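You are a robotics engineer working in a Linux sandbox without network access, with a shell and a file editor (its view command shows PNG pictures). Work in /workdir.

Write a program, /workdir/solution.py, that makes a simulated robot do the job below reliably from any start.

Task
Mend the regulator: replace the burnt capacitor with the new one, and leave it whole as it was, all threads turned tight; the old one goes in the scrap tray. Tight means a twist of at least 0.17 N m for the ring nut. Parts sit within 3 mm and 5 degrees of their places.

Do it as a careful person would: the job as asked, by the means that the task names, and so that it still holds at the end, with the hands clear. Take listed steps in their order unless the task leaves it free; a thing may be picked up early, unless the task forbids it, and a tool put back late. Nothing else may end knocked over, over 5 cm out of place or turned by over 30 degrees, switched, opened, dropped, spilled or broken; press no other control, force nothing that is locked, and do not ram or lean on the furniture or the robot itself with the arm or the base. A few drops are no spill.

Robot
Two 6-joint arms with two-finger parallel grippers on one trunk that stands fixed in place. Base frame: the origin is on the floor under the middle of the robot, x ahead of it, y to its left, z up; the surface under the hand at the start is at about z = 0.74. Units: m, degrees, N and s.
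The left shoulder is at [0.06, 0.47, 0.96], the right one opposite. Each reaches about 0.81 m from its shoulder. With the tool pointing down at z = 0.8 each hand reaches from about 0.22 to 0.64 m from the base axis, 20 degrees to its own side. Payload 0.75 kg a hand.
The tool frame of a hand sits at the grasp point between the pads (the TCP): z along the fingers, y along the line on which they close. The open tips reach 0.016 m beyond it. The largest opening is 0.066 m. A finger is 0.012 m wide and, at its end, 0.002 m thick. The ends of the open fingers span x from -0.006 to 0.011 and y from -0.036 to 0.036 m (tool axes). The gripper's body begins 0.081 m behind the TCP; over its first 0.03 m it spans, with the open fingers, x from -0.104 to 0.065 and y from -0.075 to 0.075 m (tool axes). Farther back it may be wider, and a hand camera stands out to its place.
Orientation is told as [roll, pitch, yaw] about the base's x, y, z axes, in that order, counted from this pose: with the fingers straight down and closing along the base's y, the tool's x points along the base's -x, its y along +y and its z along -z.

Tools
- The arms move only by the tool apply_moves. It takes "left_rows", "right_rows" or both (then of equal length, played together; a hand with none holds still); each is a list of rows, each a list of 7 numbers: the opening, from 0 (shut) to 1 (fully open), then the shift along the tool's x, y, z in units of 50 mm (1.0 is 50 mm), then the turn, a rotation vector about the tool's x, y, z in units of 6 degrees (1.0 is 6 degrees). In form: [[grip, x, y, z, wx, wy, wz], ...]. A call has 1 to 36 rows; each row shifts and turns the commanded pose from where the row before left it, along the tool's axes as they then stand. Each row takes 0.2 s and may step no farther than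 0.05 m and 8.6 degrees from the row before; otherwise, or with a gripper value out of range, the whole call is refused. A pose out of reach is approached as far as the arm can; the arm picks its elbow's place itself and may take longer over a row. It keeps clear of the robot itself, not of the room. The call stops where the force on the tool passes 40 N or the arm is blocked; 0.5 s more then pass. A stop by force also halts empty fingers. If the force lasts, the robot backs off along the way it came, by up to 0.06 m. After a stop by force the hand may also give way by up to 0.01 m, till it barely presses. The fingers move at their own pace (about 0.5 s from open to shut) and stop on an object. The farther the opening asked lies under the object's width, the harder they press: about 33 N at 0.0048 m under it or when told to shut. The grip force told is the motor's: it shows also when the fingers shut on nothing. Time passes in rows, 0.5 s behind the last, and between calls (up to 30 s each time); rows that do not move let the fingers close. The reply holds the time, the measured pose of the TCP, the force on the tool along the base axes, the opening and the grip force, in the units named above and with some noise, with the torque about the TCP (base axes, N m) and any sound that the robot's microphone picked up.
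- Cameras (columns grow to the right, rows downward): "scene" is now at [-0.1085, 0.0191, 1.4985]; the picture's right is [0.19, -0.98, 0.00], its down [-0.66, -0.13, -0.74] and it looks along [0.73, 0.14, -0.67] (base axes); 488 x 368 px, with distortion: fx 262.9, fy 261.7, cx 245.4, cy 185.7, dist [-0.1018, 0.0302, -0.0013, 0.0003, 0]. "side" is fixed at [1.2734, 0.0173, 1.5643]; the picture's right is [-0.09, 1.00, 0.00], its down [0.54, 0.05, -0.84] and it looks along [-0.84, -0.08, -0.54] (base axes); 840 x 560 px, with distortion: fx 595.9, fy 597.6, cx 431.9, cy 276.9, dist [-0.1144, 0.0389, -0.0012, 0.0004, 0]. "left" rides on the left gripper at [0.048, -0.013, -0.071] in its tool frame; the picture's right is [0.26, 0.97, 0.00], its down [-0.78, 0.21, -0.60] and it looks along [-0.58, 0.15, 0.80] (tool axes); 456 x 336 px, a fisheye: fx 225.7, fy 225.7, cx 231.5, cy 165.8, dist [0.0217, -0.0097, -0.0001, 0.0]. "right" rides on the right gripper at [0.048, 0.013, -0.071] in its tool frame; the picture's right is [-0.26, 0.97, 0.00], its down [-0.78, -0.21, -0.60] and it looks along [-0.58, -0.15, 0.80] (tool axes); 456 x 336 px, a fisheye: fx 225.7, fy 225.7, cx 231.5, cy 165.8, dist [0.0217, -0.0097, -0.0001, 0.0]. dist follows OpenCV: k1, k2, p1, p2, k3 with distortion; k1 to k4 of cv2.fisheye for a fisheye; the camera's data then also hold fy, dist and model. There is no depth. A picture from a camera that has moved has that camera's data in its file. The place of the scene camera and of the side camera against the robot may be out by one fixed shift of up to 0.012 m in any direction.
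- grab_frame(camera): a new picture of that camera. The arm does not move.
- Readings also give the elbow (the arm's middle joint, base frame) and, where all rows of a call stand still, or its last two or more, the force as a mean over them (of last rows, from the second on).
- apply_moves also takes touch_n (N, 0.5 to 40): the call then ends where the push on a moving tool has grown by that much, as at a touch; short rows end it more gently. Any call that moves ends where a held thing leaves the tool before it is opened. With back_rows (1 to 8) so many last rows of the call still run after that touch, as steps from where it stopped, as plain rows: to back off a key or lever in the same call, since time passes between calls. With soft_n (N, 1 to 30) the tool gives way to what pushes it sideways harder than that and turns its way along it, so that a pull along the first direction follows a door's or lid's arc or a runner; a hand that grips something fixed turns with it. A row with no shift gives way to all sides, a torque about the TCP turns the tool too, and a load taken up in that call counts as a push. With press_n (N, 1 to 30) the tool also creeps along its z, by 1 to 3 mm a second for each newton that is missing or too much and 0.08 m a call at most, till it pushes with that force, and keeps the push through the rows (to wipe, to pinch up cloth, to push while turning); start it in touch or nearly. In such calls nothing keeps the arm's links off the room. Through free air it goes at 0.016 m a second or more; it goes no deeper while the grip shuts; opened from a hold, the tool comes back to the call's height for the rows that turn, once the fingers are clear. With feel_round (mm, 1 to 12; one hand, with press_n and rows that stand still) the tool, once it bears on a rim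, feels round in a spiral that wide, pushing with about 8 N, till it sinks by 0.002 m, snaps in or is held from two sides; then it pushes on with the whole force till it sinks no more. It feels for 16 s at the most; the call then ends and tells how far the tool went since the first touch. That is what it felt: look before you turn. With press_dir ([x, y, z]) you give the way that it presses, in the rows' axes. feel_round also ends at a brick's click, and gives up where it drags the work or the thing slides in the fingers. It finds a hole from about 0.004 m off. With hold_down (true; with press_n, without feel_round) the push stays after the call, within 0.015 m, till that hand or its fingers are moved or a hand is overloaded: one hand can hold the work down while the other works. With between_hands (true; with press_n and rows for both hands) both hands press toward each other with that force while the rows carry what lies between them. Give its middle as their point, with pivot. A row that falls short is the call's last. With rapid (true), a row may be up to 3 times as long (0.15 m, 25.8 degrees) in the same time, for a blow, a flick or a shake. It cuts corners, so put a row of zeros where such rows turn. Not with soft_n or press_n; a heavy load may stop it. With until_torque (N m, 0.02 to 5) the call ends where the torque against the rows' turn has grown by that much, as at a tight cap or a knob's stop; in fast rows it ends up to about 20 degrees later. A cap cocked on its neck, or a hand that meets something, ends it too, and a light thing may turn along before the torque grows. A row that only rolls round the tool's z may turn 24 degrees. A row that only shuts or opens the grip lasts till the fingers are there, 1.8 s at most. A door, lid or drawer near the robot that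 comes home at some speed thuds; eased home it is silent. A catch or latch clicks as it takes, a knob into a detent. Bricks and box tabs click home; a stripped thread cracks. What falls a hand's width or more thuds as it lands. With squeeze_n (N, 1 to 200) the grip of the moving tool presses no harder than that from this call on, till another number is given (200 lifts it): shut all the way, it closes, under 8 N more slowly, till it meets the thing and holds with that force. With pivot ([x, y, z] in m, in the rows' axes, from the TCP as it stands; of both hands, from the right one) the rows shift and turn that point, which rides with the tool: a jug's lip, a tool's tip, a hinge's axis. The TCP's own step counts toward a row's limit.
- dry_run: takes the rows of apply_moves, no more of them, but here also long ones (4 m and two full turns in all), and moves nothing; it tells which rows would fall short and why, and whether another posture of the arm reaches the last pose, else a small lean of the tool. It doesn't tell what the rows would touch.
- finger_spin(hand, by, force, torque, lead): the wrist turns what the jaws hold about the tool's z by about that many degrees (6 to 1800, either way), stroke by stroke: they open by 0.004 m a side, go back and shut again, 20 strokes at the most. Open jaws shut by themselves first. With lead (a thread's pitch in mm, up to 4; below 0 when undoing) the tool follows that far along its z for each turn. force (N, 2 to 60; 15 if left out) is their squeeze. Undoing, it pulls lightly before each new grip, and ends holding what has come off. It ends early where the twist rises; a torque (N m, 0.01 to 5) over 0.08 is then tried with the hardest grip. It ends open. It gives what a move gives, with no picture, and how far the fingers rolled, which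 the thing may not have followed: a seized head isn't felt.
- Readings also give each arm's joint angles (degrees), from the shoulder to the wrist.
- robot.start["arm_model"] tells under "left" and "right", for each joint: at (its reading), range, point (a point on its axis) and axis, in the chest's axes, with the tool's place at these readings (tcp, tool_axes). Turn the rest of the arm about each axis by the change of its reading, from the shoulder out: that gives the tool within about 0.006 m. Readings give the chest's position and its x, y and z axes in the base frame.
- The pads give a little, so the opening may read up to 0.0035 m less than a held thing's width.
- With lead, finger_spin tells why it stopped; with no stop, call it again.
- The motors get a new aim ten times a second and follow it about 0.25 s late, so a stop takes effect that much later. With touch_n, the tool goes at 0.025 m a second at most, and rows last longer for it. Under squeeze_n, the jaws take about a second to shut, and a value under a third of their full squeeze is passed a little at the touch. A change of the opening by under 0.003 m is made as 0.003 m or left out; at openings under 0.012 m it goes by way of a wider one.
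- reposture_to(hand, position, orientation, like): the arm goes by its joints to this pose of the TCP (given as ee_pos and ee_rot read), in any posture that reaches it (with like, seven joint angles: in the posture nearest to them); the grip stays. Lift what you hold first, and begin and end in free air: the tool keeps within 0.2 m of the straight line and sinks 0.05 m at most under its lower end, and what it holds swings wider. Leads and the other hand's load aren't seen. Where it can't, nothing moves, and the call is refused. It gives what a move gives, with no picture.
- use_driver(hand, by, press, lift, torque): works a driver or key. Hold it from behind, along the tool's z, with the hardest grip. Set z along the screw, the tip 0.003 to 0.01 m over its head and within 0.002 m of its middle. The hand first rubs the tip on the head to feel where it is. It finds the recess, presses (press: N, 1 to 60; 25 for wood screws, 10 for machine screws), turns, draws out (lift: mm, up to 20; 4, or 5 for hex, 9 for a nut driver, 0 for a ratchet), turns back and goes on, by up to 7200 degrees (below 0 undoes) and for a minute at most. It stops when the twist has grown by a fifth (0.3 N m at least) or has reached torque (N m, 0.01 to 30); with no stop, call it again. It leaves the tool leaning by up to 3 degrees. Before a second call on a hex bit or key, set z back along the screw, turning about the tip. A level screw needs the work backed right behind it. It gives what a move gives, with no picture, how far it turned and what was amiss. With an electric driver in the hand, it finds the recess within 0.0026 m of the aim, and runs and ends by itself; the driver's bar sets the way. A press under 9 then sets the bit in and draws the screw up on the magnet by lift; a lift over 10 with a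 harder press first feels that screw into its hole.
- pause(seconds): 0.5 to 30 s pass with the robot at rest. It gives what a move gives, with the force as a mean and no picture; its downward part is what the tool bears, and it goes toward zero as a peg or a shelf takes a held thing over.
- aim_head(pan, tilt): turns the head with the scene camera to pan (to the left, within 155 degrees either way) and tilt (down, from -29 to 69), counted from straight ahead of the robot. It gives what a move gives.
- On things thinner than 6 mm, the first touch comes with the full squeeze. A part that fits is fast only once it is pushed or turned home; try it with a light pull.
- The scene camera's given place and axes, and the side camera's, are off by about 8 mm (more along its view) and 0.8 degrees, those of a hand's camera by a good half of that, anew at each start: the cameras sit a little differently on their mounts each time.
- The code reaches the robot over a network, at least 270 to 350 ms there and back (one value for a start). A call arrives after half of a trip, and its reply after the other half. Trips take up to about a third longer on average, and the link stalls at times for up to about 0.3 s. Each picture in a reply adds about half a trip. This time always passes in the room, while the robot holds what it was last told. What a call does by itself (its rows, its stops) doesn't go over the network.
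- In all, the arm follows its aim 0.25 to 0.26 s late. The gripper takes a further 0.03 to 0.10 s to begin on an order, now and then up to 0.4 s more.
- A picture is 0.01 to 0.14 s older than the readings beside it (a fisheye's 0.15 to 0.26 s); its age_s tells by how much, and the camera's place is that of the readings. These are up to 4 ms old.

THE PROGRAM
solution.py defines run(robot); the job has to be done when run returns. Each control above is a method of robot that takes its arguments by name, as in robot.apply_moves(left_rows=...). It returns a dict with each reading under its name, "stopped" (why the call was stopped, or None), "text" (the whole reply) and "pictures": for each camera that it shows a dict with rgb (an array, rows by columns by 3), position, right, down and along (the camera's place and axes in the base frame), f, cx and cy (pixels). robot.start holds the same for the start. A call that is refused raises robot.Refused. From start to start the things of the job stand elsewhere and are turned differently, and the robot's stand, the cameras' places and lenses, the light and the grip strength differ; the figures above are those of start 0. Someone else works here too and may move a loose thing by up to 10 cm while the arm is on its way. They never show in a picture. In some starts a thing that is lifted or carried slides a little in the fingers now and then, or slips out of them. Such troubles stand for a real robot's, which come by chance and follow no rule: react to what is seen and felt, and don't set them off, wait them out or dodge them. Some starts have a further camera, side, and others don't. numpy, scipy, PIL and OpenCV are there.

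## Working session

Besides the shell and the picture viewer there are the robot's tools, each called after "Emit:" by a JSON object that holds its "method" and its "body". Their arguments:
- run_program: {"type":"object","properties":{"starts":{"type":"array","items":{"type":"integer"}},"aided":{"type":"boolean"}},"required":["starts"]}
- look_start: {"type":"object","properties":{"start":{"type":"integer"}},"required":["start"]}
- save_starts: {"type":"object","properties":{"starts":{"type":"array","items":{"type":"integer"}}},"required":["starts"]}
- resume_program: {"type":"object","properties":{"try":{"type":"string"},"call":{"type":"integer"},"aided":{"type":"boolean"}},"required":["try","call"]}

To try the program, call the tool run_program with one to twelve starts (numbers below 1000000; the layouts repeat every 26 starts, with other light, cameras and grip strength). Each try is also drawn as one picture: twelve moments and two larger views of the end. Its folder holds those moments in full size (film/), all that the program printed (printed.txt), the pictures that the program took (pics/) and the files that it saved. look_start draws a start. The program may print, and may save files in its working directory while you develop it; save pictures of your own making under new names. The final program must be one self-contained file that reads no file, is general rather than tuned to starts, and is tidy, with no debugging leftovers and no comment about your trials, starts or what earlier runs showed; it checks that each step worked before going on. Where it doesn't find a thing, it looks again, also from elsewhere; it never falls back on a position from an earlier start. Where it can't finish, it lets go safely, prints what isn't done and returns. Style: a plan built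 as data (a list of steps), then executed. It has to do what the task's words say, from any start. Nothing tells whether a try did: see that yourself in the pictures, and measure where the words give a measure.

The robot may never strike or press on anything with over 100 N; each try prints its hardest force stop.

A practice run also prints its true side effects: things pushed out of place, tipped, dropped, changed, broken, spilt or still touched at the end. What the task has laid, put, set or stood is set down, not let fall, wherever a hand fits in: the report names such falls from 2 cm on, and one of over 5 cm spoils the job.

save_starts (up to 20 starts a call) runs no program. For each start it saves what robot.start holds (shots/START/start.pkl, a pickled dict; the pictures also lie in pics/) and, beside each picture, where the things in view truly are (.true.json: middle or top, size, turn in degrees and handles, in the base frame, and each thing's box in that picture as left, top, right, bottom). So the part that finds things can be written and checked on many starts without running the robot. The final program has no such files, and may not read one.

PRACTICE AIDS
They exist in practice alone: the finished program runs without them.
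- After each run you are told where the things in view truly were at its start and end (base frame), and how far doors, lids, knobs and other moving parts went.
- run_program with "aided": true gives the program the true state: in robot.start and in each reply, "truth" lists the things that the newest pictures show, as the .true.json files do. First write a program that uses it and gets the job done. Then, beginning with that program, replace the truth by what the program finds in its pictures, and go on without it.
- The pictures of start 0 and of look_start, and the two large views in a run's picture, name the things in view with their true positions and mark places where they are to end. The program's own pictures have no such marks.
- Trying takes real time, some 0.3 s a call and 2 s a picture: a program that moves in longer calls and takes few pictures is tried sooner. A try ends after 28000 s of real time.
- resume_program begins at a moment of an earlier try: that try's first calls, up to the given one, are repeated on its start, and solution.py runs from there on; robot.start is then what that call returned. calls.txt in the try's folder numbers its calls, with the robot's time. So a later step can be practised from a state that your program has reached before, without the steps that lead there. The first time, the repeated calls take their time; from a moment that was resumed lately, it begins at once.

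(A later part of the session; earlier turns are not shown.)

View /workdir/v/a.png

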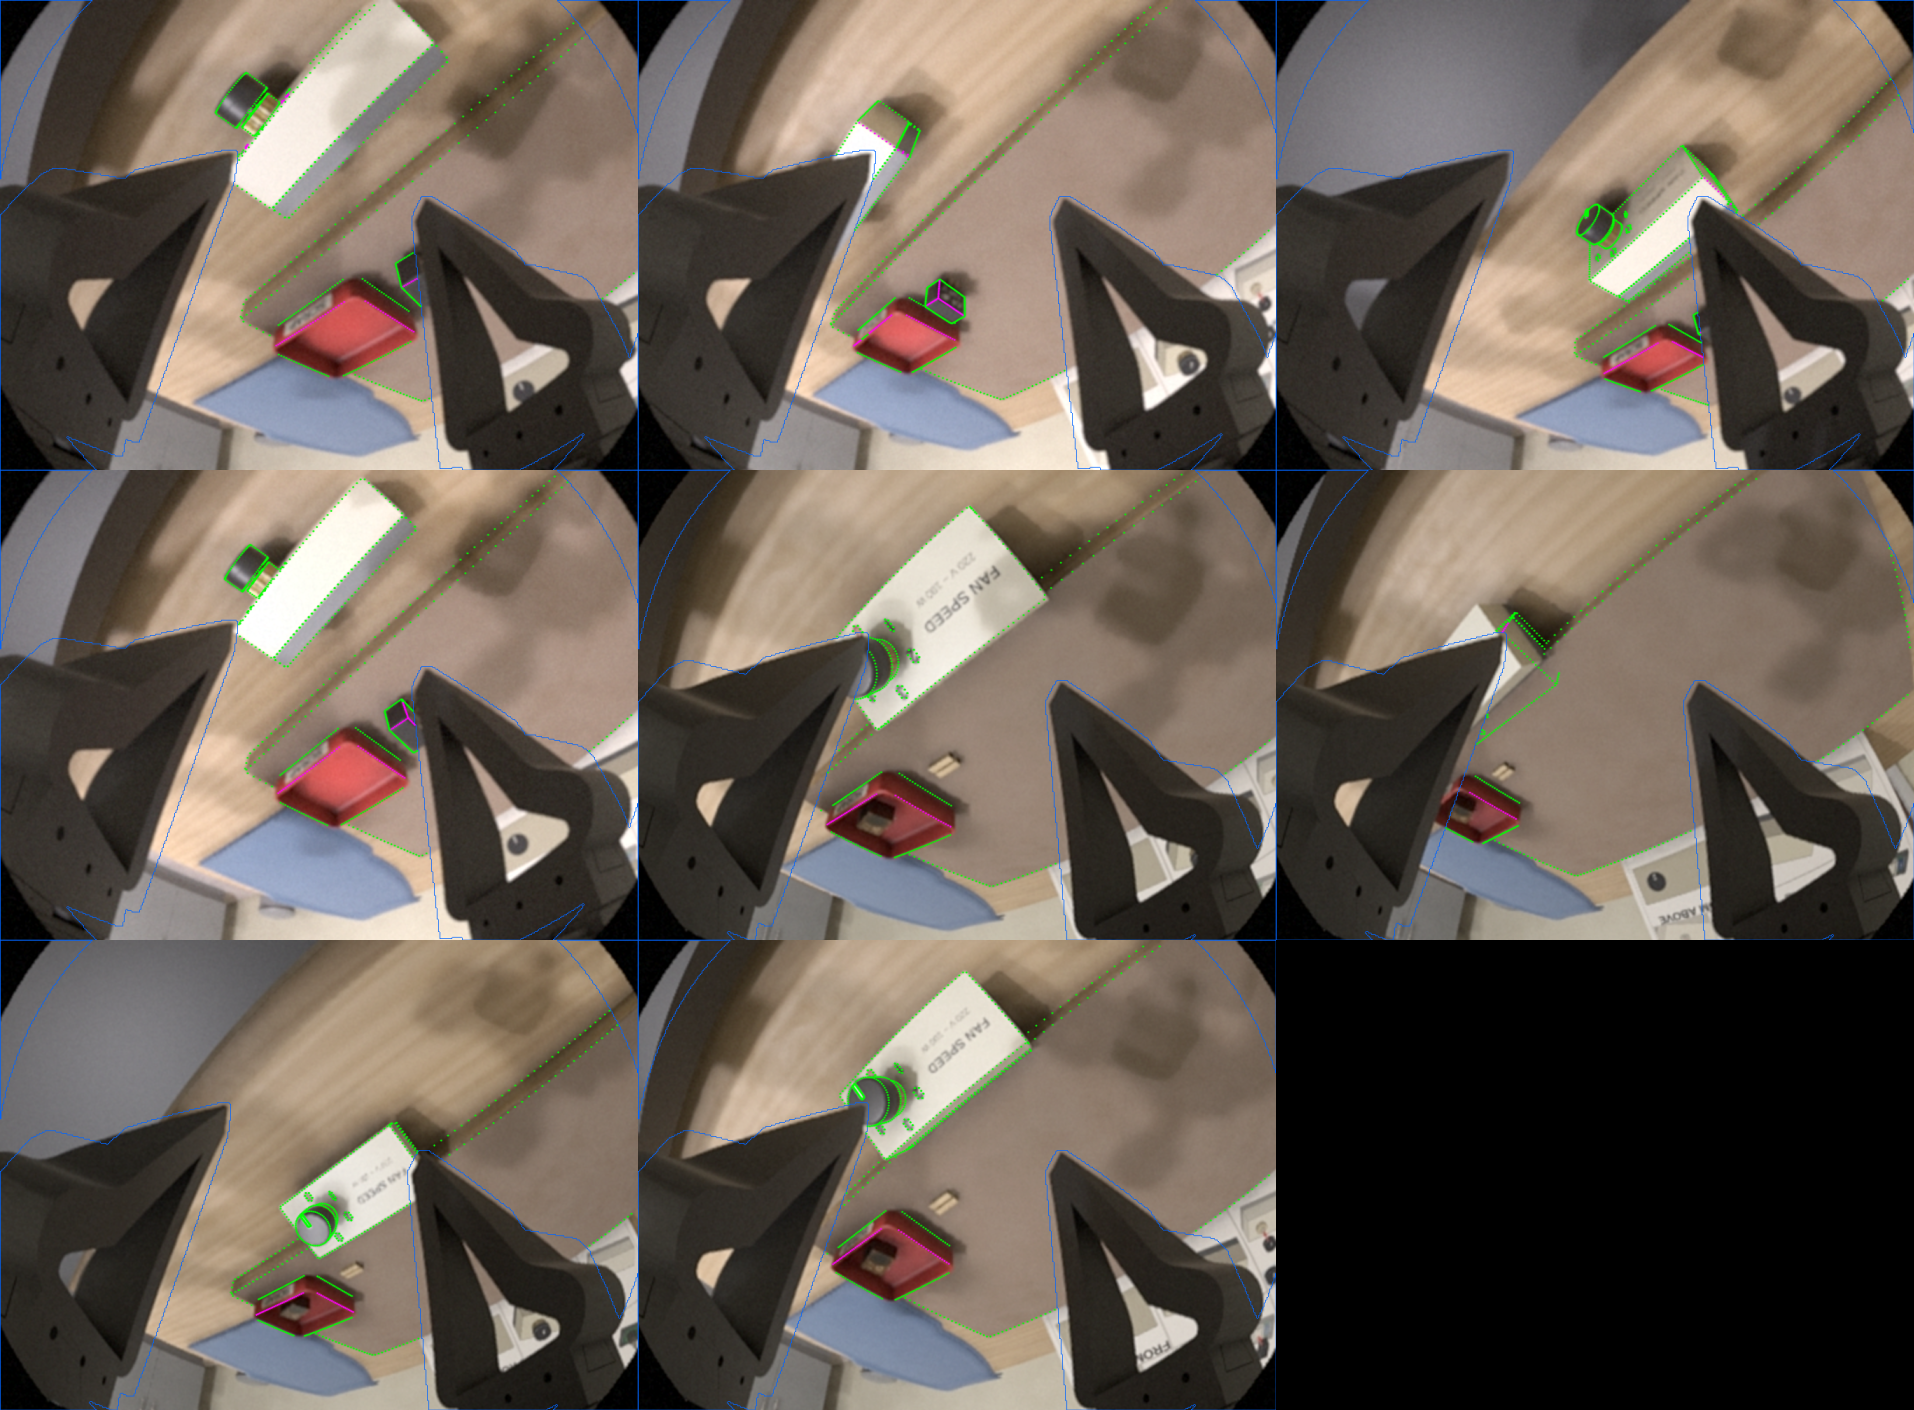

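```bash
cd /workdir; ls; ls dev; wc -l dev/{g1,v1,f1,m1,w1,b1,j1}.py; cat dev/j1.py
```

```text
dev
old
pics
runs
shots
solution.py
start0
v
b1.py
bak031
bak034
bak041
bak047
bak052
bak057
bundle.py
cams014.pkl
dbg.py
e1.py
e10.py
e11.py
e12.py
e13.py
e14.py
e2.py
e3.py
e4.py
e5.py
e6.py
e7.py
e8.py
e9.py
f.sh
f1.py
fin.sh
final048.py
final055.py
fing.pkl
fing.py
g.sh
g1.py
h.sh
harness.py
inject.txt
j1.py
kin0.py
lib0.py
lib1.py
lock
m1.py
mk.sh
mont.py
off.py
rep.py
show.py
sub.py
t1.py
t10.py
t11.py
t12.py
t13.py
t14.py
t2.py
t20.py
t21.py
t22.py
t23.py
t24.py
t25.py
t26.py
t27.py
t3.py
t30.py
t31.py
t32.py
t33.py
t34.py
t35.py
t36.py
t37.py
t38.py
t39.py
t4.py
t40.py
t41.pkl
t41.py
t42.py
t43.py
t44.py
t45.py
t46.py
t47.py
t48.py
t49.py
t5.py
t50.py
t51.py
t52.py
t53.py
t54.py
t55.py
t56.py
t57.pkl
t57.py
t57a.pkl
t58.py
t6.py
t60.py
t7.py
t8.py
t9.py
trk0.py
true028.pkl
v1.py
vis0.py
w1.py
x0.py
x1.py
x2.py
x3.py
x4.py
x5.py
x6.py
x7.py
x8.py
x9.py
  106 dev/g1.py
  319 dev/v1.py
   59 dev/f1.py
  191 dev/m1.py
  131 dev/w1.py
  229 dev/b1.py
  612 dev/j1.py
 1647 total


# ---------------------------------------------------------------- the job

TIP = 16 * MM
PITCH, THREAD, TIGHT = 1.5, 9.0, 0.17
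STROKE = (-12, 130)  # yaws of the hand against the regulator; farther round, its motor would meet the other hand
LANDING = {'new capacitor': 5, 'cover': 20, 'nut': 9, 'knob': 9}
LIFTS = {'knob': (28, 0.002), 'nut': (24, 0.004), 'cover': (62, 0.006), 'burnt capacitor': (28, 0.002), 'new capacitor': (28, 0.002)}
PUSHES = {'new capacitor': (2, 6, 11, 16, 22), 'cover': (2, 3, 5), 'nut': (2,), 'knob': (2, 6, 11, 16, 22)}
SPOTS = {'regulator': (0.315, -0.02), 'knob': (0.295, -0.145), 'nut': (0.295, -0.2), 'cover': (0.295, -0.3),
         'left': (0.43, 0.16), 'right': (0.43, -0.16)}
PARKED = {'left': standing(0.30, 0.38, 0.98, 45) @ DOWN, 'right': standing(0.30, -0.32, 0.98, -45) @ DOWN}
SIDES = ('right', 'left')
SIDESTEPS = (0.0, 1.3, -1.3)


def grasp(height, yaw=0.0, tilt=0.0, x=0.0, pad=1.0):
    """A pose of the tool in a thing's axes: the point of the finger tips at pad (mm along the tool's x) lies
    at x and height (mm), and the tool leans back by tilt, with its camera on top."""
    return shift(x * MM, 0, height * MM) @ turn('z', yaw) @ turn('y', tilt) @ DOWN @ shift(-pad * MM, 0, -TIP)


def by_its_sides(height):
    return [(side, grasp(height, yaw, tilt, 3)) for tilt in (10, 25) for side in SIDES[::-1] for yaw in (180, 0)]


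# The ways to take each thing, as (hand, grasp), the best first.
GRASPS = {
    'regulator': by_its_sides(18), 'open regulator': by_its_sides(4),
    'knob': [('right', grasp(3.5, yaw, 15, pad=2)) for yaw in (0, 45, 90)],
    'nut': [('right', grasp(2, yaw)) for yaw in range(0, 360, 45)],
    'cover': [('right', grasp(15, yaw)) for yaw in (0, 180)],
    'capacitor': [(side, grasp(22, yaw, tilt, pad=4)) for tilt in (35, 42) for side in SIDES for yaw in (0, 180)],
    'lying capacitor': [(side, inv(LYING) @ grasp(4, yaw, tilt, pad=3)) for tilt in (0, 30) for side in SIDES for yaw in (0, 180)],
    'upturned capacitor': [(side, inv(UPTURNED) @ grasp(13, yaw, 40, pad=4)) for side in SIDES for yaw in (0, 180)],
}
# Grasps that only serve to fetch a part from an awkward place.
SPARE_GRASPS = {
    'knob': [('right', grasp(3.5, yaw, 20, pad=2)) for yaw in range(0, 360, 45)],
    'nut': [('right', grasp(2, yaw, 20, pad=2)) for yaw in range(0, 360, 45)],
    'cover': [('right', shift(z=17 * MM) @ turn('x', roll) @ grasp(0, yaw)) for roll in (9, -9, 16, -16) for yaw in (0, 180)],
}
# Where the left hand pins the regulator down while a part is worked on, and from where it watches the cover go on.
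HOLDS = {'knob': grasp(42, 180, 48, 2, -1), 'nut': grasp(42, 180, 48, -48, -1), 'capacitor': grasp(14, 180, 48, -45, -1)}
WATCH = grasp(60, 180, 55, -95, -1)


def kind(thing):
    return thing.name.split()[-1]


class Trouble(Exception):
    """A step didn't work out."""


class Job:
    """The steps of the job. Each starts from what is known, so that it can be run again after some trouble."""

    def __init__(self, robot):
        self.link = Link(robot)
        self.left, self.right = self.link.hands
        self.bench = Bench(self.link)
        self.regulator = self.bench['regulator']
        self.home = self.workplace = self.lost = None
        self.misses, self.snapped = 0, set()

    # ---- moving

    def other(self, hand):
        return self.left if hand is self.right else self.right

    def fits(self, hand, thing):
        return -4.5 * MM < hand.width - thing.size[1] < max(2 * MM, 0.07 * thing.size[1])

    def check(self, hand, stopped=None):
        """Makes sure that a move wasn't stopped and that what was held still is."""
        thing = self.bench.held(hand)
        if thing and stopped:
            self.link.call('pause', seconds=0.5)
        if thing and not self.fits(hand, thing):
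            scrapped = thing.name == 'burnt capacitor' and self.bench['tray'].covers(thing.hull).all()
            self.bench.drop(thing, thing.pose)
            thing.seat, self.lost = (None, None) if scrapped else (thing.seat, (hand, thing))
            raise Trouble(f'the {thing.name} slipped out of the fingers')
        if stopped:
            raise Trouble(f'the {hand.side} hand was stopped: {stopped}')

    def headroom(self, pose, points, margin, but=None):
        """How far some points of a tool at a pose stay above all that is within a margin of them."""
        points = apply(pose, points)
        return (points[:, 2] - self.bench.heights(points, margin, but)).min()

    def travel(self, hand, pose, mm=None, **options):
        """Goes to a pose over the top of whatever stands on the way, and there corrects to within mm."""
        here, held, way = hand.pose, self.bench.held(hand), []
        if np.linalg.norm(pose[:2, 3] - here[:2, 3]) > 0.025 or gap(here, pose)[1] > 20:
            way = [here, hand.halfway(pose), pose]
            points = np.vstack([gripper_points(OPENING), *([apply(inv(here), held.hull)] if held else [])])
            track = [here] + line(way[0], way[1], 0.02) + line(way[1], way[2], 0.02)
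            z = max(p[2, 3] - self.headroom(p, points, 0.035) for p in track) + (0.022 if held else 0.015)
            way = [shift(z=max(0, z - p[2, 3])) @ p for p in way]
        self.check(hand, hand.move(*way, pose, **options))
        if mm and gap(hand.pose, pose)[0] > mm * MM:
            self.check(hand, hand.settle(pose, mm, **options))

    def rise(self, hand, mm, step=0.01):
        self.check(hand, hand.move(up(hand.pose, mm), step=step))

    def park(self, hand):
        """Takes a hand out of the way, after it has set down what it holds."""
        if self.bench.held(hand):
            self.lay_aside(self.bench.held(hand))
        if gap(hand.pose, PARKED[hand.side])[0] > 0.03:
            self.rise(hand, 25)
            self.travel(hand, PARKED[hand.side], grip=1.0)

    # ---- looking

    def sight(self, hand, thing, where, views):
        """Looks at a thing from poses behind and above where() (both in mm), and makes sure that it is still there."""
        was = thing.pose
        if not hand.grip and not self.bench.held(hand):
            self.rise(hand, 22)
        for back, height in views:
            self.travel(hand, up(where() @ shift(z=-back * MM), height), grip=None if self.bench.held(hand) else 1.0)
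            if not self.bench.look(hand, thing):
                self.lost = hand, thing
                raise Trouble(f'the {thing.name} is not where it was')
            dist, angle = gap(was, thing.pose)
            if dist > 0.035 or angle > 15:
                raise Trouble(f'the {thing.name} has been moved')

    def locate(self, hand, thing):
        """Looks for a lost thing: on its own seat, if it was lost there, then all around from several sides."""
        bench, pose, grip = self.bench, thing.pose, None if self.bench.held(hand) else 1.0
        seat = self.regulator.pose @ SEATS.get(thing.name, shift(1.0))
        if np.linalg.norm(seat[:2, 3] - pose[:2, 3]) < 0.02:
            self.travel(hand, up(seat @ grasp(0, 0 if hand is self.right else 180, 15), 75), grip=grip)
            enough = SEEN if thing.host else SURE
            bench.seat(thing)
            if bench.inspect(hand, thing) > enough and (thing.seat - SEATS[thing.name])[2, 3] > -0.002:
                return
            bench.drop(thing, pose)
        ray = (pose[:3, 3] - hand.arm.shoulder)[:2]
        for back, side, height in ((0.03, 0, 0.13), (0.12, 0.07, 0.17), (0.12, -0.07, 0.17), (-0.06, 0, 0.17)):
            view = standing(*hand.arm.shoulder[:2], TABLE_TOP + height, np.degrees(np.arctan2(ray[1], ray[0])))
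            view = view @ shift(min(np.linalg.norm(ray) - back, 0.52), side) @ DOWN
            if gap(view, self.other(hand).pose)[0] < 0.28:
                self.park(self.other(hand))
            self.travel(hand, view, grip=grip)
            if bench.look(hand, thing, 0.2):
                return
        raise Trouble(f'the {thing.name} was not found')

    # ---- taking and leaving

    def spots(self, thing, wish):
        """Free and level places for a thing that is turned as the regulator is, the nearest to a wish first."""
        ground = np.mgrid[-1:1:5j, -1:1:5j, 0:1].reshape(3, -1).T * thing.size / 2
        for move in sorted(np.mgrid[-3:4, -8:9].reshape(2, -1).T * 0.01, key=np.linalg.norm):
            pose = standing(*(wish + move), self.bench.level(np.r_[wish + move, 0]), -90)
            points = apply(pose, ground)
            if (self.bench.heights(points, 0.018, thing) < pose[2, 3] + MM).all() and (self.bench.level(points) == pose[2, 3]).all():
                yield pose

    def spot(self, thing):
        pose = next(self.spots(thing, SPOTS[thing.name]), None)
        if pose is None:
            raise Trouble(f'there is no room for the {thing.name}')
        return pose

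    def leeway(self, thing, tool):
        """By how many mm the fingers of a tool at a pose can open beyond a thing without meeting another, if at all."""
        room = lambda mm: self.headroom(tool, gripper_points(thing.size[1] + mm * MM), mm * MM / 5, thing.root)
        return next((mm for mm in (18, 12, 8) if room(mm) > 0), None)

    def choose(self, thing, pose, grasps, goals):
        """The least strain with which a free hand can take a thing from a pose to one of some goals, that hand and its grasp."""
        options = []
        for rank, (side, grip) in enumerate(grasps):
            hand = getattr(self, side)
            if not self.bench.held(hand) and (pose @ grip)[2, 2] < -0.5:
                cramped = {18: 0.0, 12: 0.03, 8: 0.06, None: 0.5}[self.leeway(thing, pose @ grip)]
                strain = max(0.96, hand.strain(pose @ grip), min(hand.strain(goal @ grip) for goal in goals))
                options.append((strain + cramped + 0.0003 * rank, hand, grip))
        return min((option for option in options if option[0] <= 1.1), key=lambda option: option[0], default=(np.inf, None, None))

    def reach(self, hand, thing, grip):
        """Brings the open fingers round a thing."""
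        where = lambda: thing.pose @ grip
        top = (thing.hull[:, 2].max() - apply(where(), [0, 0, TIP])[2]) / MM
        self.sight(hand, thing.root, where, ((40, top + 15), (0, max(top, 15) + 8)))
        opening = min(1.0, (thing.size[1] + (self.leeway(thing, where()) or 8) * MM) / OPENING)
        if opening == 1.0:
            self.travel(hand, up(where(), top + 6), 1.2)
        self.travel(hand, where(), 1.2, step=0.01, grip=opening)

    def shut_on(self, hand, thing):
        hand.fingers(0)
        if not self.fits(hand, thing):
            self.lost = (hand, thing) if thing.host else None
            raise Trouble(f'the fingers missed the {thing.name}')

    def grab(self, hand, thing):
        self.shut_on(hand, thing)
        thing.put(thing.pose, hand)
        thing.seat[1, 3] -= apply(thing.seat, apply(inv(thing.seat), TIP * UP) * UP)[1]

    def take(self, thing, grasps, goals):
        """Picks up a loose thing so that it can be brought to one of some goals."""
        _, hand, grip = self.choose(thing, thing.pose, grasps, goals)
        if hand is None:
            self.lost = self.right if thing.pose[1, 3] < 0 else self.left, thing
            raise Trouble(f'no hand can take the {thing.name} where it lies')
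        if gap(thing.pose, self.other(hand).pose)[0] < 0.26:
            self.park(self.other(hand))
        self.reach(hand, thing, grip)
        if thing is self.regulator and self.home is None:
            self.home = hand, hand.q, inv(hand.arm.forward(hand.q + hand.skew)) @ thing.pose
        self.grab(hand, thing)
        self.rise(hand, 18, step=0.005)

    def easiest(self, thing, goals):
        return min(goals, key=lambda goal: thing.host.strain(goal @ inv(thing.seat)))

    def release(self, hand, mm=30, ease=True):
        if ease:
            hand.ease()
        hand.fingers(hand.width + 0.014)
        self.rise(hand, mm)

    def set_down(self, thing, goal, mm=2.5):
        """Lowers a held thing till it rests at the pose goal(), and lets go."""
        hand = thing.host
        self.travel(hand, up(goal() @ inv(thing.seat), 25))
        self.bench.look(hand, self.bench['board'], 0)
        pose = goal()
        where = pose @ inv(thing.seat)
        self.travel(hand, up(where, 10), mm)
        self.check(hand, hand.move(up(where, -3), step=0.004))
        if abs(thing.pose[2, 3] - pose[2, 3]) > 0.008:
            raise Trouble(f'the {thing.name} did not come down where it should')
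        self.bench.place(thing, slid(pose, thing.pose), 2, 2)
        self.release(hand, ease=thing is not self.regulator)

    def steady(self, hold):
        """The left hand pins the regulator to the table with the tips of its shut fingers."""
        hand, where = self.left, lambda: self.regulator.pose @ hold
        if hand.grip or gap(hand.pose, where())[0] > 0.007:
            self.sight(hand, self.regulator, where, ((0, 45),))
            self.travel(hand, up(where(), 15), grip=0.0)
            self.travel(hand, up(where(), 5), 1.5, step=0.005)
        self.check(hand, hand.move(where(), push=-10 * UP))

    # ---- the nut

    def nut_pose(self, yaw):
        return self.bench['nut'].pose @ grasp(2, yaw)

    def grip_nut(self, yaw, look):
        """Takes a new grip on the nut, with the hand at a yaw against the regulator.
        The camera sees the regulator well only from the far end of a stroke."""
        hand, was = self.right, self.regulator.pose
        now = wrap(yaw_of(inv(was) @ hand.pose @ DOWN) - 60) + 60
        if not hand.grip:
            hand.ease()
            hand.fingers(0.037)
        seen = not (look and now > 100 > yaw) or self.bench.look(hand, self.regulator, 0.02)
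        if abs(now - yaw) > 8:
            self.check(hand, hand.roll(now - yaw))
        if look and yaw > 100:
            seen = self.bench.look(hand, self.regulator, 0.02)
        if not seen or gap(was, self.regulator.pose)[1] > 8:
            raise Trouble('the regulator did not stay in place')
< truncated lines 411-430 >
...stroke by stroke, then tightens it."""
        hand, (near, far), idle, margin = self.right, STROKE, [0.05], 0.04
        for stroke in range(24):
            snug = hand.roll(far - near, 20 if self.wind(0) > 1.2 else 8, until_torque=0.08)
            height = self.wind(wrap(yaw_of(inv(self.regulator.pose) @ hand.pose @ DOWN) - 60) + 60 - far)
            if not snug:
                idle.append(hand.torque[2])
            self.grip_nut(far, stroke % 2 == 0 or snug)
            if snug:
                self.steady(HOLDS['nut'])
                twist = self.tighten() - np.clip(np.mean(idle), 0.02, 0.08)
                if twist > TIGHT + margin:
                    if height > 2.5:
                        self.release(hand)
                        self.detach(self.bench['nut'])
                        raise Trouble('the nut has jammed on its way down')
                    return self.wind(-720)
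                margin = min(margin, 0.0 if twist > TIGHT / 2 else 0.04)
                self.wind(-60)
                self.grip_nut(far, True)
        raise Trouble('the nut does not come tight')

    def tighten(self):
        """Turns on in small steps till the torque is well above what is asked, or the fingers slip. Gives that torque."""
        hand, torques = self.right, []
        for _ in range(10):
            self.check(hand, hand.roll(6))
            if not self.fits(hand, self.bench['nut']):
                return 0.0
            torques.append(hand.torque[2])
            if len(torques) > 3 and np.mean(torques[-4:]) > TIGHT + 0.13:
                break
        return np.mean(torques[-4:])

    # ---- getting hold of the parts

    def pull(self, hand, part):
        """Lifts a held part off the regulator. If it sticks, or the regulator comes along, the hand goes back down."""
        low, (mm, step) = hand.pose, LIFTS[part.name]
        height = (part.pose - self.regulator.pose @ SEATS[part.name])[2, 3] / MM
        stopped = hand.move(up(low, mm), step=step)
        popped, risen = 'pop' in self.link.heard, gap(low, hand.pose)[0] > mm * MM / 2
        self.check(hand)
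        left_behind = self.bench.look(hand, self.regulator, 0) or part.name == 'cover'
        if stopped or not risen or not (popped or left_behind):
            hand.move(low, step=0.004)
            self.bench.seat(part, np.clip(height, 0, THREAD - PITCH))
            raise Trouble(f'the {part.name} has not come free')

    def detach(self, part):
        """Takes a part off the regulator, with the right hand."""
        hand = self.right
        if kind(part) in HOLDS:
            self.steady(HOLDS[kind(part)])
        else:
            self.park(self.left)
        self.reach(hand, part, GRASPS[kind(part)][0][1])
        if part.name == 'nut':
            self.unscrew()
        self.grab(hand, part)
        self.pull(hand, part)

    def beds(self, part, wish, suits):
        """A few free poses near a wish for a capacitor to lie in, of those that suit."""
        spots = itertools.islice(self.spots(part, wish), 0, None, 9)
        poses = (spot @ turn('z', yaw) @ LYING for spot in spots for yaw in range(0, 360, 30))
        poses = list(itertools.islice(filter(suits, poses), 6))
        if not poses:
            raise Trouble(f'there is no room for the {part.name}')
        return poses

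    def turn_about(self, part, goals):
        """Lays a capacitor that has fallen over so that a hand can take it by its top end."""
        if tilt_of(part.pose) > 135:
            self.take(part, GRASPS['upturned capacitor'], [part.pose])
            self.lay_aside(part)
            if self.choose(part, part.pose, GRASPS['capacitor'], goals)[0] < 1:
                return
        beds = self.beds(part, part.pose[:2, 3], lambda pose: self.choose(part, pose, GRASPS['capacitor'], goals)[0] < 1)
        self.take(part, GRASPS['lying capacitor'], beds)
        self.set_down(part, lambda: self.easiest(part, beds))

    def lay_aside(self, thing):
        """Sets a held thing down on a free place; a capacitor, which can't stand, on its side."""
        hand = thing.host
        if kind(thing) != 'capacitor':
            return self.set_down(thing, lambda: self.spot(thing))
        if (LYING @ inv(thing.seat))[2, 2] > 0:
            thing.seat = thing.seat @ turn('z', 180)
        beds = self.beds(thing, np.array(SPOTS[hand.side]), lambda pose: hand.strain(pose @ inv(thing.seat)) < 1)
        thing.rest = LYING
        self.set_down(thing, lambda: self.easiest(thing, beds))

    def seats(self, part):
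        """The poses in which a part sits rightly on the regulator."""
        yaws = {'capacitor': (0, 180), 'nut': range(0, 360, 45)}.get(kind(part), (0,))
        return [self.regulator.pose @ SEATS[part.name] @ turn('z', yaw) for yaw in yaws]

    def in_tray(self, part):
        """Poses in which a part rests on the tray's floor."""
        middle = self.bench['tray'].pose[:3, 3] + 4 * MM * UP
        return [standing(*middle - 0.015 * unit((middle - hand.arm.shoulder) * [1, 1, 0]), yaw) @ part.rest
                for hand in self.link.hands for yaw in range(-180, 180, 10)]

    # ---- the steps

    def survey(self):
        """Finds the things with the head's camera."""
        bench, names = self.bench, ('board', 'regulator', 'tray', 'new capacitor')
        for hand in (self.right, self.left):
            self.park(hand)
        for pan, tilt in ((12, 50), (0, 44), (25, 56)):
            self.link.call('aim_head', pan=pan, tilt=tilt)
            pic, board = bench.picture(None), bench['board']
            for thing in (bench[name] for name in names):
                if thing.seat is None and (thing is board or board.seat is not None):
                    middle, level = (np.array([0.55, 0.1]), TABLE_TOP) if thing is board else (board.pose[:2, 3], BOARD_TOP)
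                    score, pose, rest = bench.search(pic, pic.told, thing, middle, 0.33, None, [level])
                    if score > SURE:
                        bench.place(thing, pose, 6, 3)
                        thing.rest = rest
            missing = [name for name in names if bench[name].seat is None]
            if not missing:
                return bench.doubt(bench.loose(), on_surface(13, 0.01))
        raise Trouble('not found: ' + ', '.join(missing))

    def carry(self, goal, mm):
        thing = self.regulator
        if thing.host is None:
            whole = self.bench['knob'].host is thing
            self.take(thing, GRASPS['regulator' if whole else 'open regulator'], [goal()])
        self.set_down(thing, goal, mm)

    def bring(self):
        """Stands the regulator on the table, where both hands can work on it."""
        thing = self.regulator
        if self.workplace is None or thing.host or (np.array(gap(thing.pose, self.workplace)) > (0.03, 12)).any():
            self.carry(lambda: self.spot(thing), 2.5)
            self.workplace = thing.pose

    def remove(self, name):
        """Takes a part off and lays it aside, or in the tray if it is the burnt one."""
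        part, burnt = self.bench[name], name == 'burnt capacitor'
        goals = lambda: self.in_tray(part) if burnt else [self.spot(part)]
        if part.seat is None:
            return
        if part.host is self.regulator:
            self.bring()
            self.detach(part)
        elif part.host is None:
            self.take(part, GRASPS['lying capacitor'] + GRASPS['upturned capacitor'] if burnt else GRASPS[name], goals())
        if burnt:
            self.sight(part.host, self.bench['tray'], lambda: self.easiest(part, goals()) @ inv(part.seat), ((0, 60),))
        self.set_down(part, lambda: self.easiest(part, goals()))
        if burnt:
            part.seat = None

    def refit(self, name):
        """Puts a part in its place on the regulator. If it doesn't go home, it is tried a little to either side, then taken anew."""
        part, bench = self.bench[name], self.bench
        self.bring()
        if self.misses == len(SIDESTEPS):
            self.misses = 0
            if part.host in self.link.hands:
                self.lay_aside(part)
        if part.host is self.regulator:
            if name == 'nut' or part in self.snapped:
                return self.straighten(part) if name == 'knob' else None
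            self.detach(part)
        elif part.host is None:
            strain = self.choose(part, part.pose, GRASPS[kind(part)], self.seats(part))[0]
            if kind(part) == 'capacitor' and strain > 1:
                self.turn_about(part, self.seats(part))
            elif strain > 1.025:
                self.take(part, GRASPS[name] + SPARE_GRASPS[name], [self.spot(part)])
                self.lay_aside(part)
            self.take(part, GRASPS[kind(part)], self.seats(part))
        hand = part.host
        yaw = yaw_of(inv(self.regulator.pose) @ self.easiest(part, self.seats(part)))
        where = lambda: self.regulator.pose @ SEATS[name] @ shift(SIDESTEPS[self.misses] * MM) @ turn('z', yaw) @ inv(part.seat)
        landing = LANDING[name]
        if name == 'cover':
            self.sight(self.left, self.regulator, lambda: self.regulator.pose @ WATCH, ((0, 0),))
            self.travel(hand, up(where(), 45))
            bench.check_grip(bench.picture(hand), hand)
            for height in (45, 30):
                self.travel(hand, up(where(), height), 2.0)
                bench.look(self.left, self.regulator, 0)
        elif name == 'nut':
            self.steady(HOLDS['nut'])
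            yaw = STROKE[1] - yaw_of(inv(part.seat) @ DOWN)
            self.sight(hand, self.regulator, where, ((0, landing + 45), (0, landing + 18)))
        else:
            self.park(self.other(hand))
            self.sight(hand, self.regulator, where, ((0, landing + 45), (0, landing + 15)))
        if name == 'nut':
            self.travel(hand, up(where(), 25), 1.2)
        self.travel(hand, up(where(), landing + 5), 0.8, step=0.003)
        if not self.press(hand, part, where):
            self.misses += 1
            if name not in ('cover', 'nut'):
                self.pull(hand, part)
            raise Trouble(f'the {name} does not go home')
        self.misses = 0
        bench.seat(part, THREAD * (name == 'nut'))
        if name != 'nut':
            self.release(hand, 45)
        if name in ('cover', 'knob'):
            self.approve(hand, part)

    def fasten(self):
        """Screws the nut down tight."""
        hand, nut = self.right, self.bench['nut']
        if nut.host is not self.regulator:
            self.refit('nut')
        elif hand.grip or not self.fits(hand, nut):
            self.bring()
            self.steady(HOLDS['nut'])
            self.reach(hand, nut, grasp(2, STROKE[1]))
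            self.shut_on(hand, nut)
        self.screw()
        self.release(hand, 45)

    def press(self, hand, part, where):
        """Pushes a held part down onto its seat with rising force, till it snaps home or lies on it. Tells if it does."""
        depth, heights = THREAD * MM * (part.name == 'nut'), []
        for force in PUSHES[part.name]:
            goal = where()
            goal[2, 3] = hand.pose[2, 3] + np.clip(goal[2, 3] + depth - hand.pose[2, 3], -0.009, 0)
            stopped = hand.move(goal, step=0.002, push=-force * UP)
            if 'snap' in self.link.heard:
                self.snapped.add(part)
                return True
            self.check(hand)
            heights.append(hand.pose[2, 3] - where()[2, 3])
            if stopped or force > 10 and (heights[-1] > 0.0038 or kind(part) == 'capacitor' and heights[0] - heights[-1] < 0.0012):
                return False
        if part.name == 'cover':
            self.bench.look(self.left, self.regulator, 0)
        return hand.pose[2, 3] - where()[2, 3] - depth < {'cover': 0.006, 'nut': 0.008}.get(part.name, -1)

    def straighten(self, knob):
        """Turns a knob that sits awry till it points as it did."""
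        hand = self.right
        self.steady(HOLDS['knob'])
        self.reach(hand, knob, GRASPS['knob'][0][1])
        self.shut_on(hand, knob)
        centre = inv(hand.pose) @ knob.pose
        self.check(hand, hand.move(knob.pose @ turn('z', -yaw_of(knob.seat)) @ inv(centre)))
        self.bench.seat(knob)
        self.release(hand, 45)
        self.approve(hand, knob)

    def approve(self, hand, part):
        """Makes sure by a picture that a part sits in its place."""
        seen = self.bench.inspect(hand, part) > SURE
        miss = between(SEATS[part.name], part.seat)
        if seen and (abs(miss[5]) > np.radians(3) if part.name == 'knob' else miss[2] > 0.004):
            raise Trouble(f'the {part.name} sits awry')
        self.bench.seat(part)
        if not seen:
            raise Trouble(f'the {part.name} is not seen in its place')

    def replace(self):
        """Puts the regulator back where it was. That place is kept as the joint angles with which it was first taken."""
        if self.regulator.host is None:
            self.park(self.right)
        hand, q, seat = self.home
        self.carry(lambda: slid(standing(0, 0, BOARD_TOP, -90), hand.arm.forward(q + hand.skew) @ seat), 1.0)

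    def withdraw(self):
        for hand in self.link.hands:
            self.park(hand)

    # ---- trouble

    def recover(self):
        """Lifts the hands clear of the work, and finds again what was lost."""
        for hand in (self.right, self.left):
            if not hand.grip and hand.width > 0.005 and not self.bench.held(hand):
                self.release(hand)
            elif self.headroom(hand.pose, gripper_points(hand.width), 0.01) < 0.01:
                self.rise(hand, 30)
        if self.lost:
            self.locate(*self.lost)
            self.lost = None

    def attempt(self, step, *arguments, tries=10, seconds=600):
        """Runs a step till it has worked, or the tries or the time are used up. Tells if it has worked."""
        end = self.link.time + seconds
        for again in itertools.takewhile(lambda _: self.link.time < end, range(tries)):
            try:
                if again:
                    self.recover()
                getattr(self, step)(*arguments)
                return True
            except (Trouble, self.link.robot.Refused) as trouble:
                print(f'{" ".join((step, *arguments))}: {trouble}')
        return False


PLAN = [
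    ('survey',), ('bring',),
    ('remove', 'knob'), ('remove', 'nut'), ('remove', 'cover'), ('remove', 'burnt capacitor'),
    ('refit', 'new capacitor'), ('refit', 'cover'), ('refit', 'nut'), ('fasten',), ('refit', 'knob'),
    ('replace',), ('withdraw',),
]


def run(robot):
    job = Job(robot)
    for done, step in enumerate(PLAN):
        if not job.attempt(*step):
            job.lost = None
            job.attempt('withdraw', tries=3)
            print('Not done: ' + ', '.join(' '.join(step) for step in PLAN[done:]))
            return
    print('The regulator is mended.')
```

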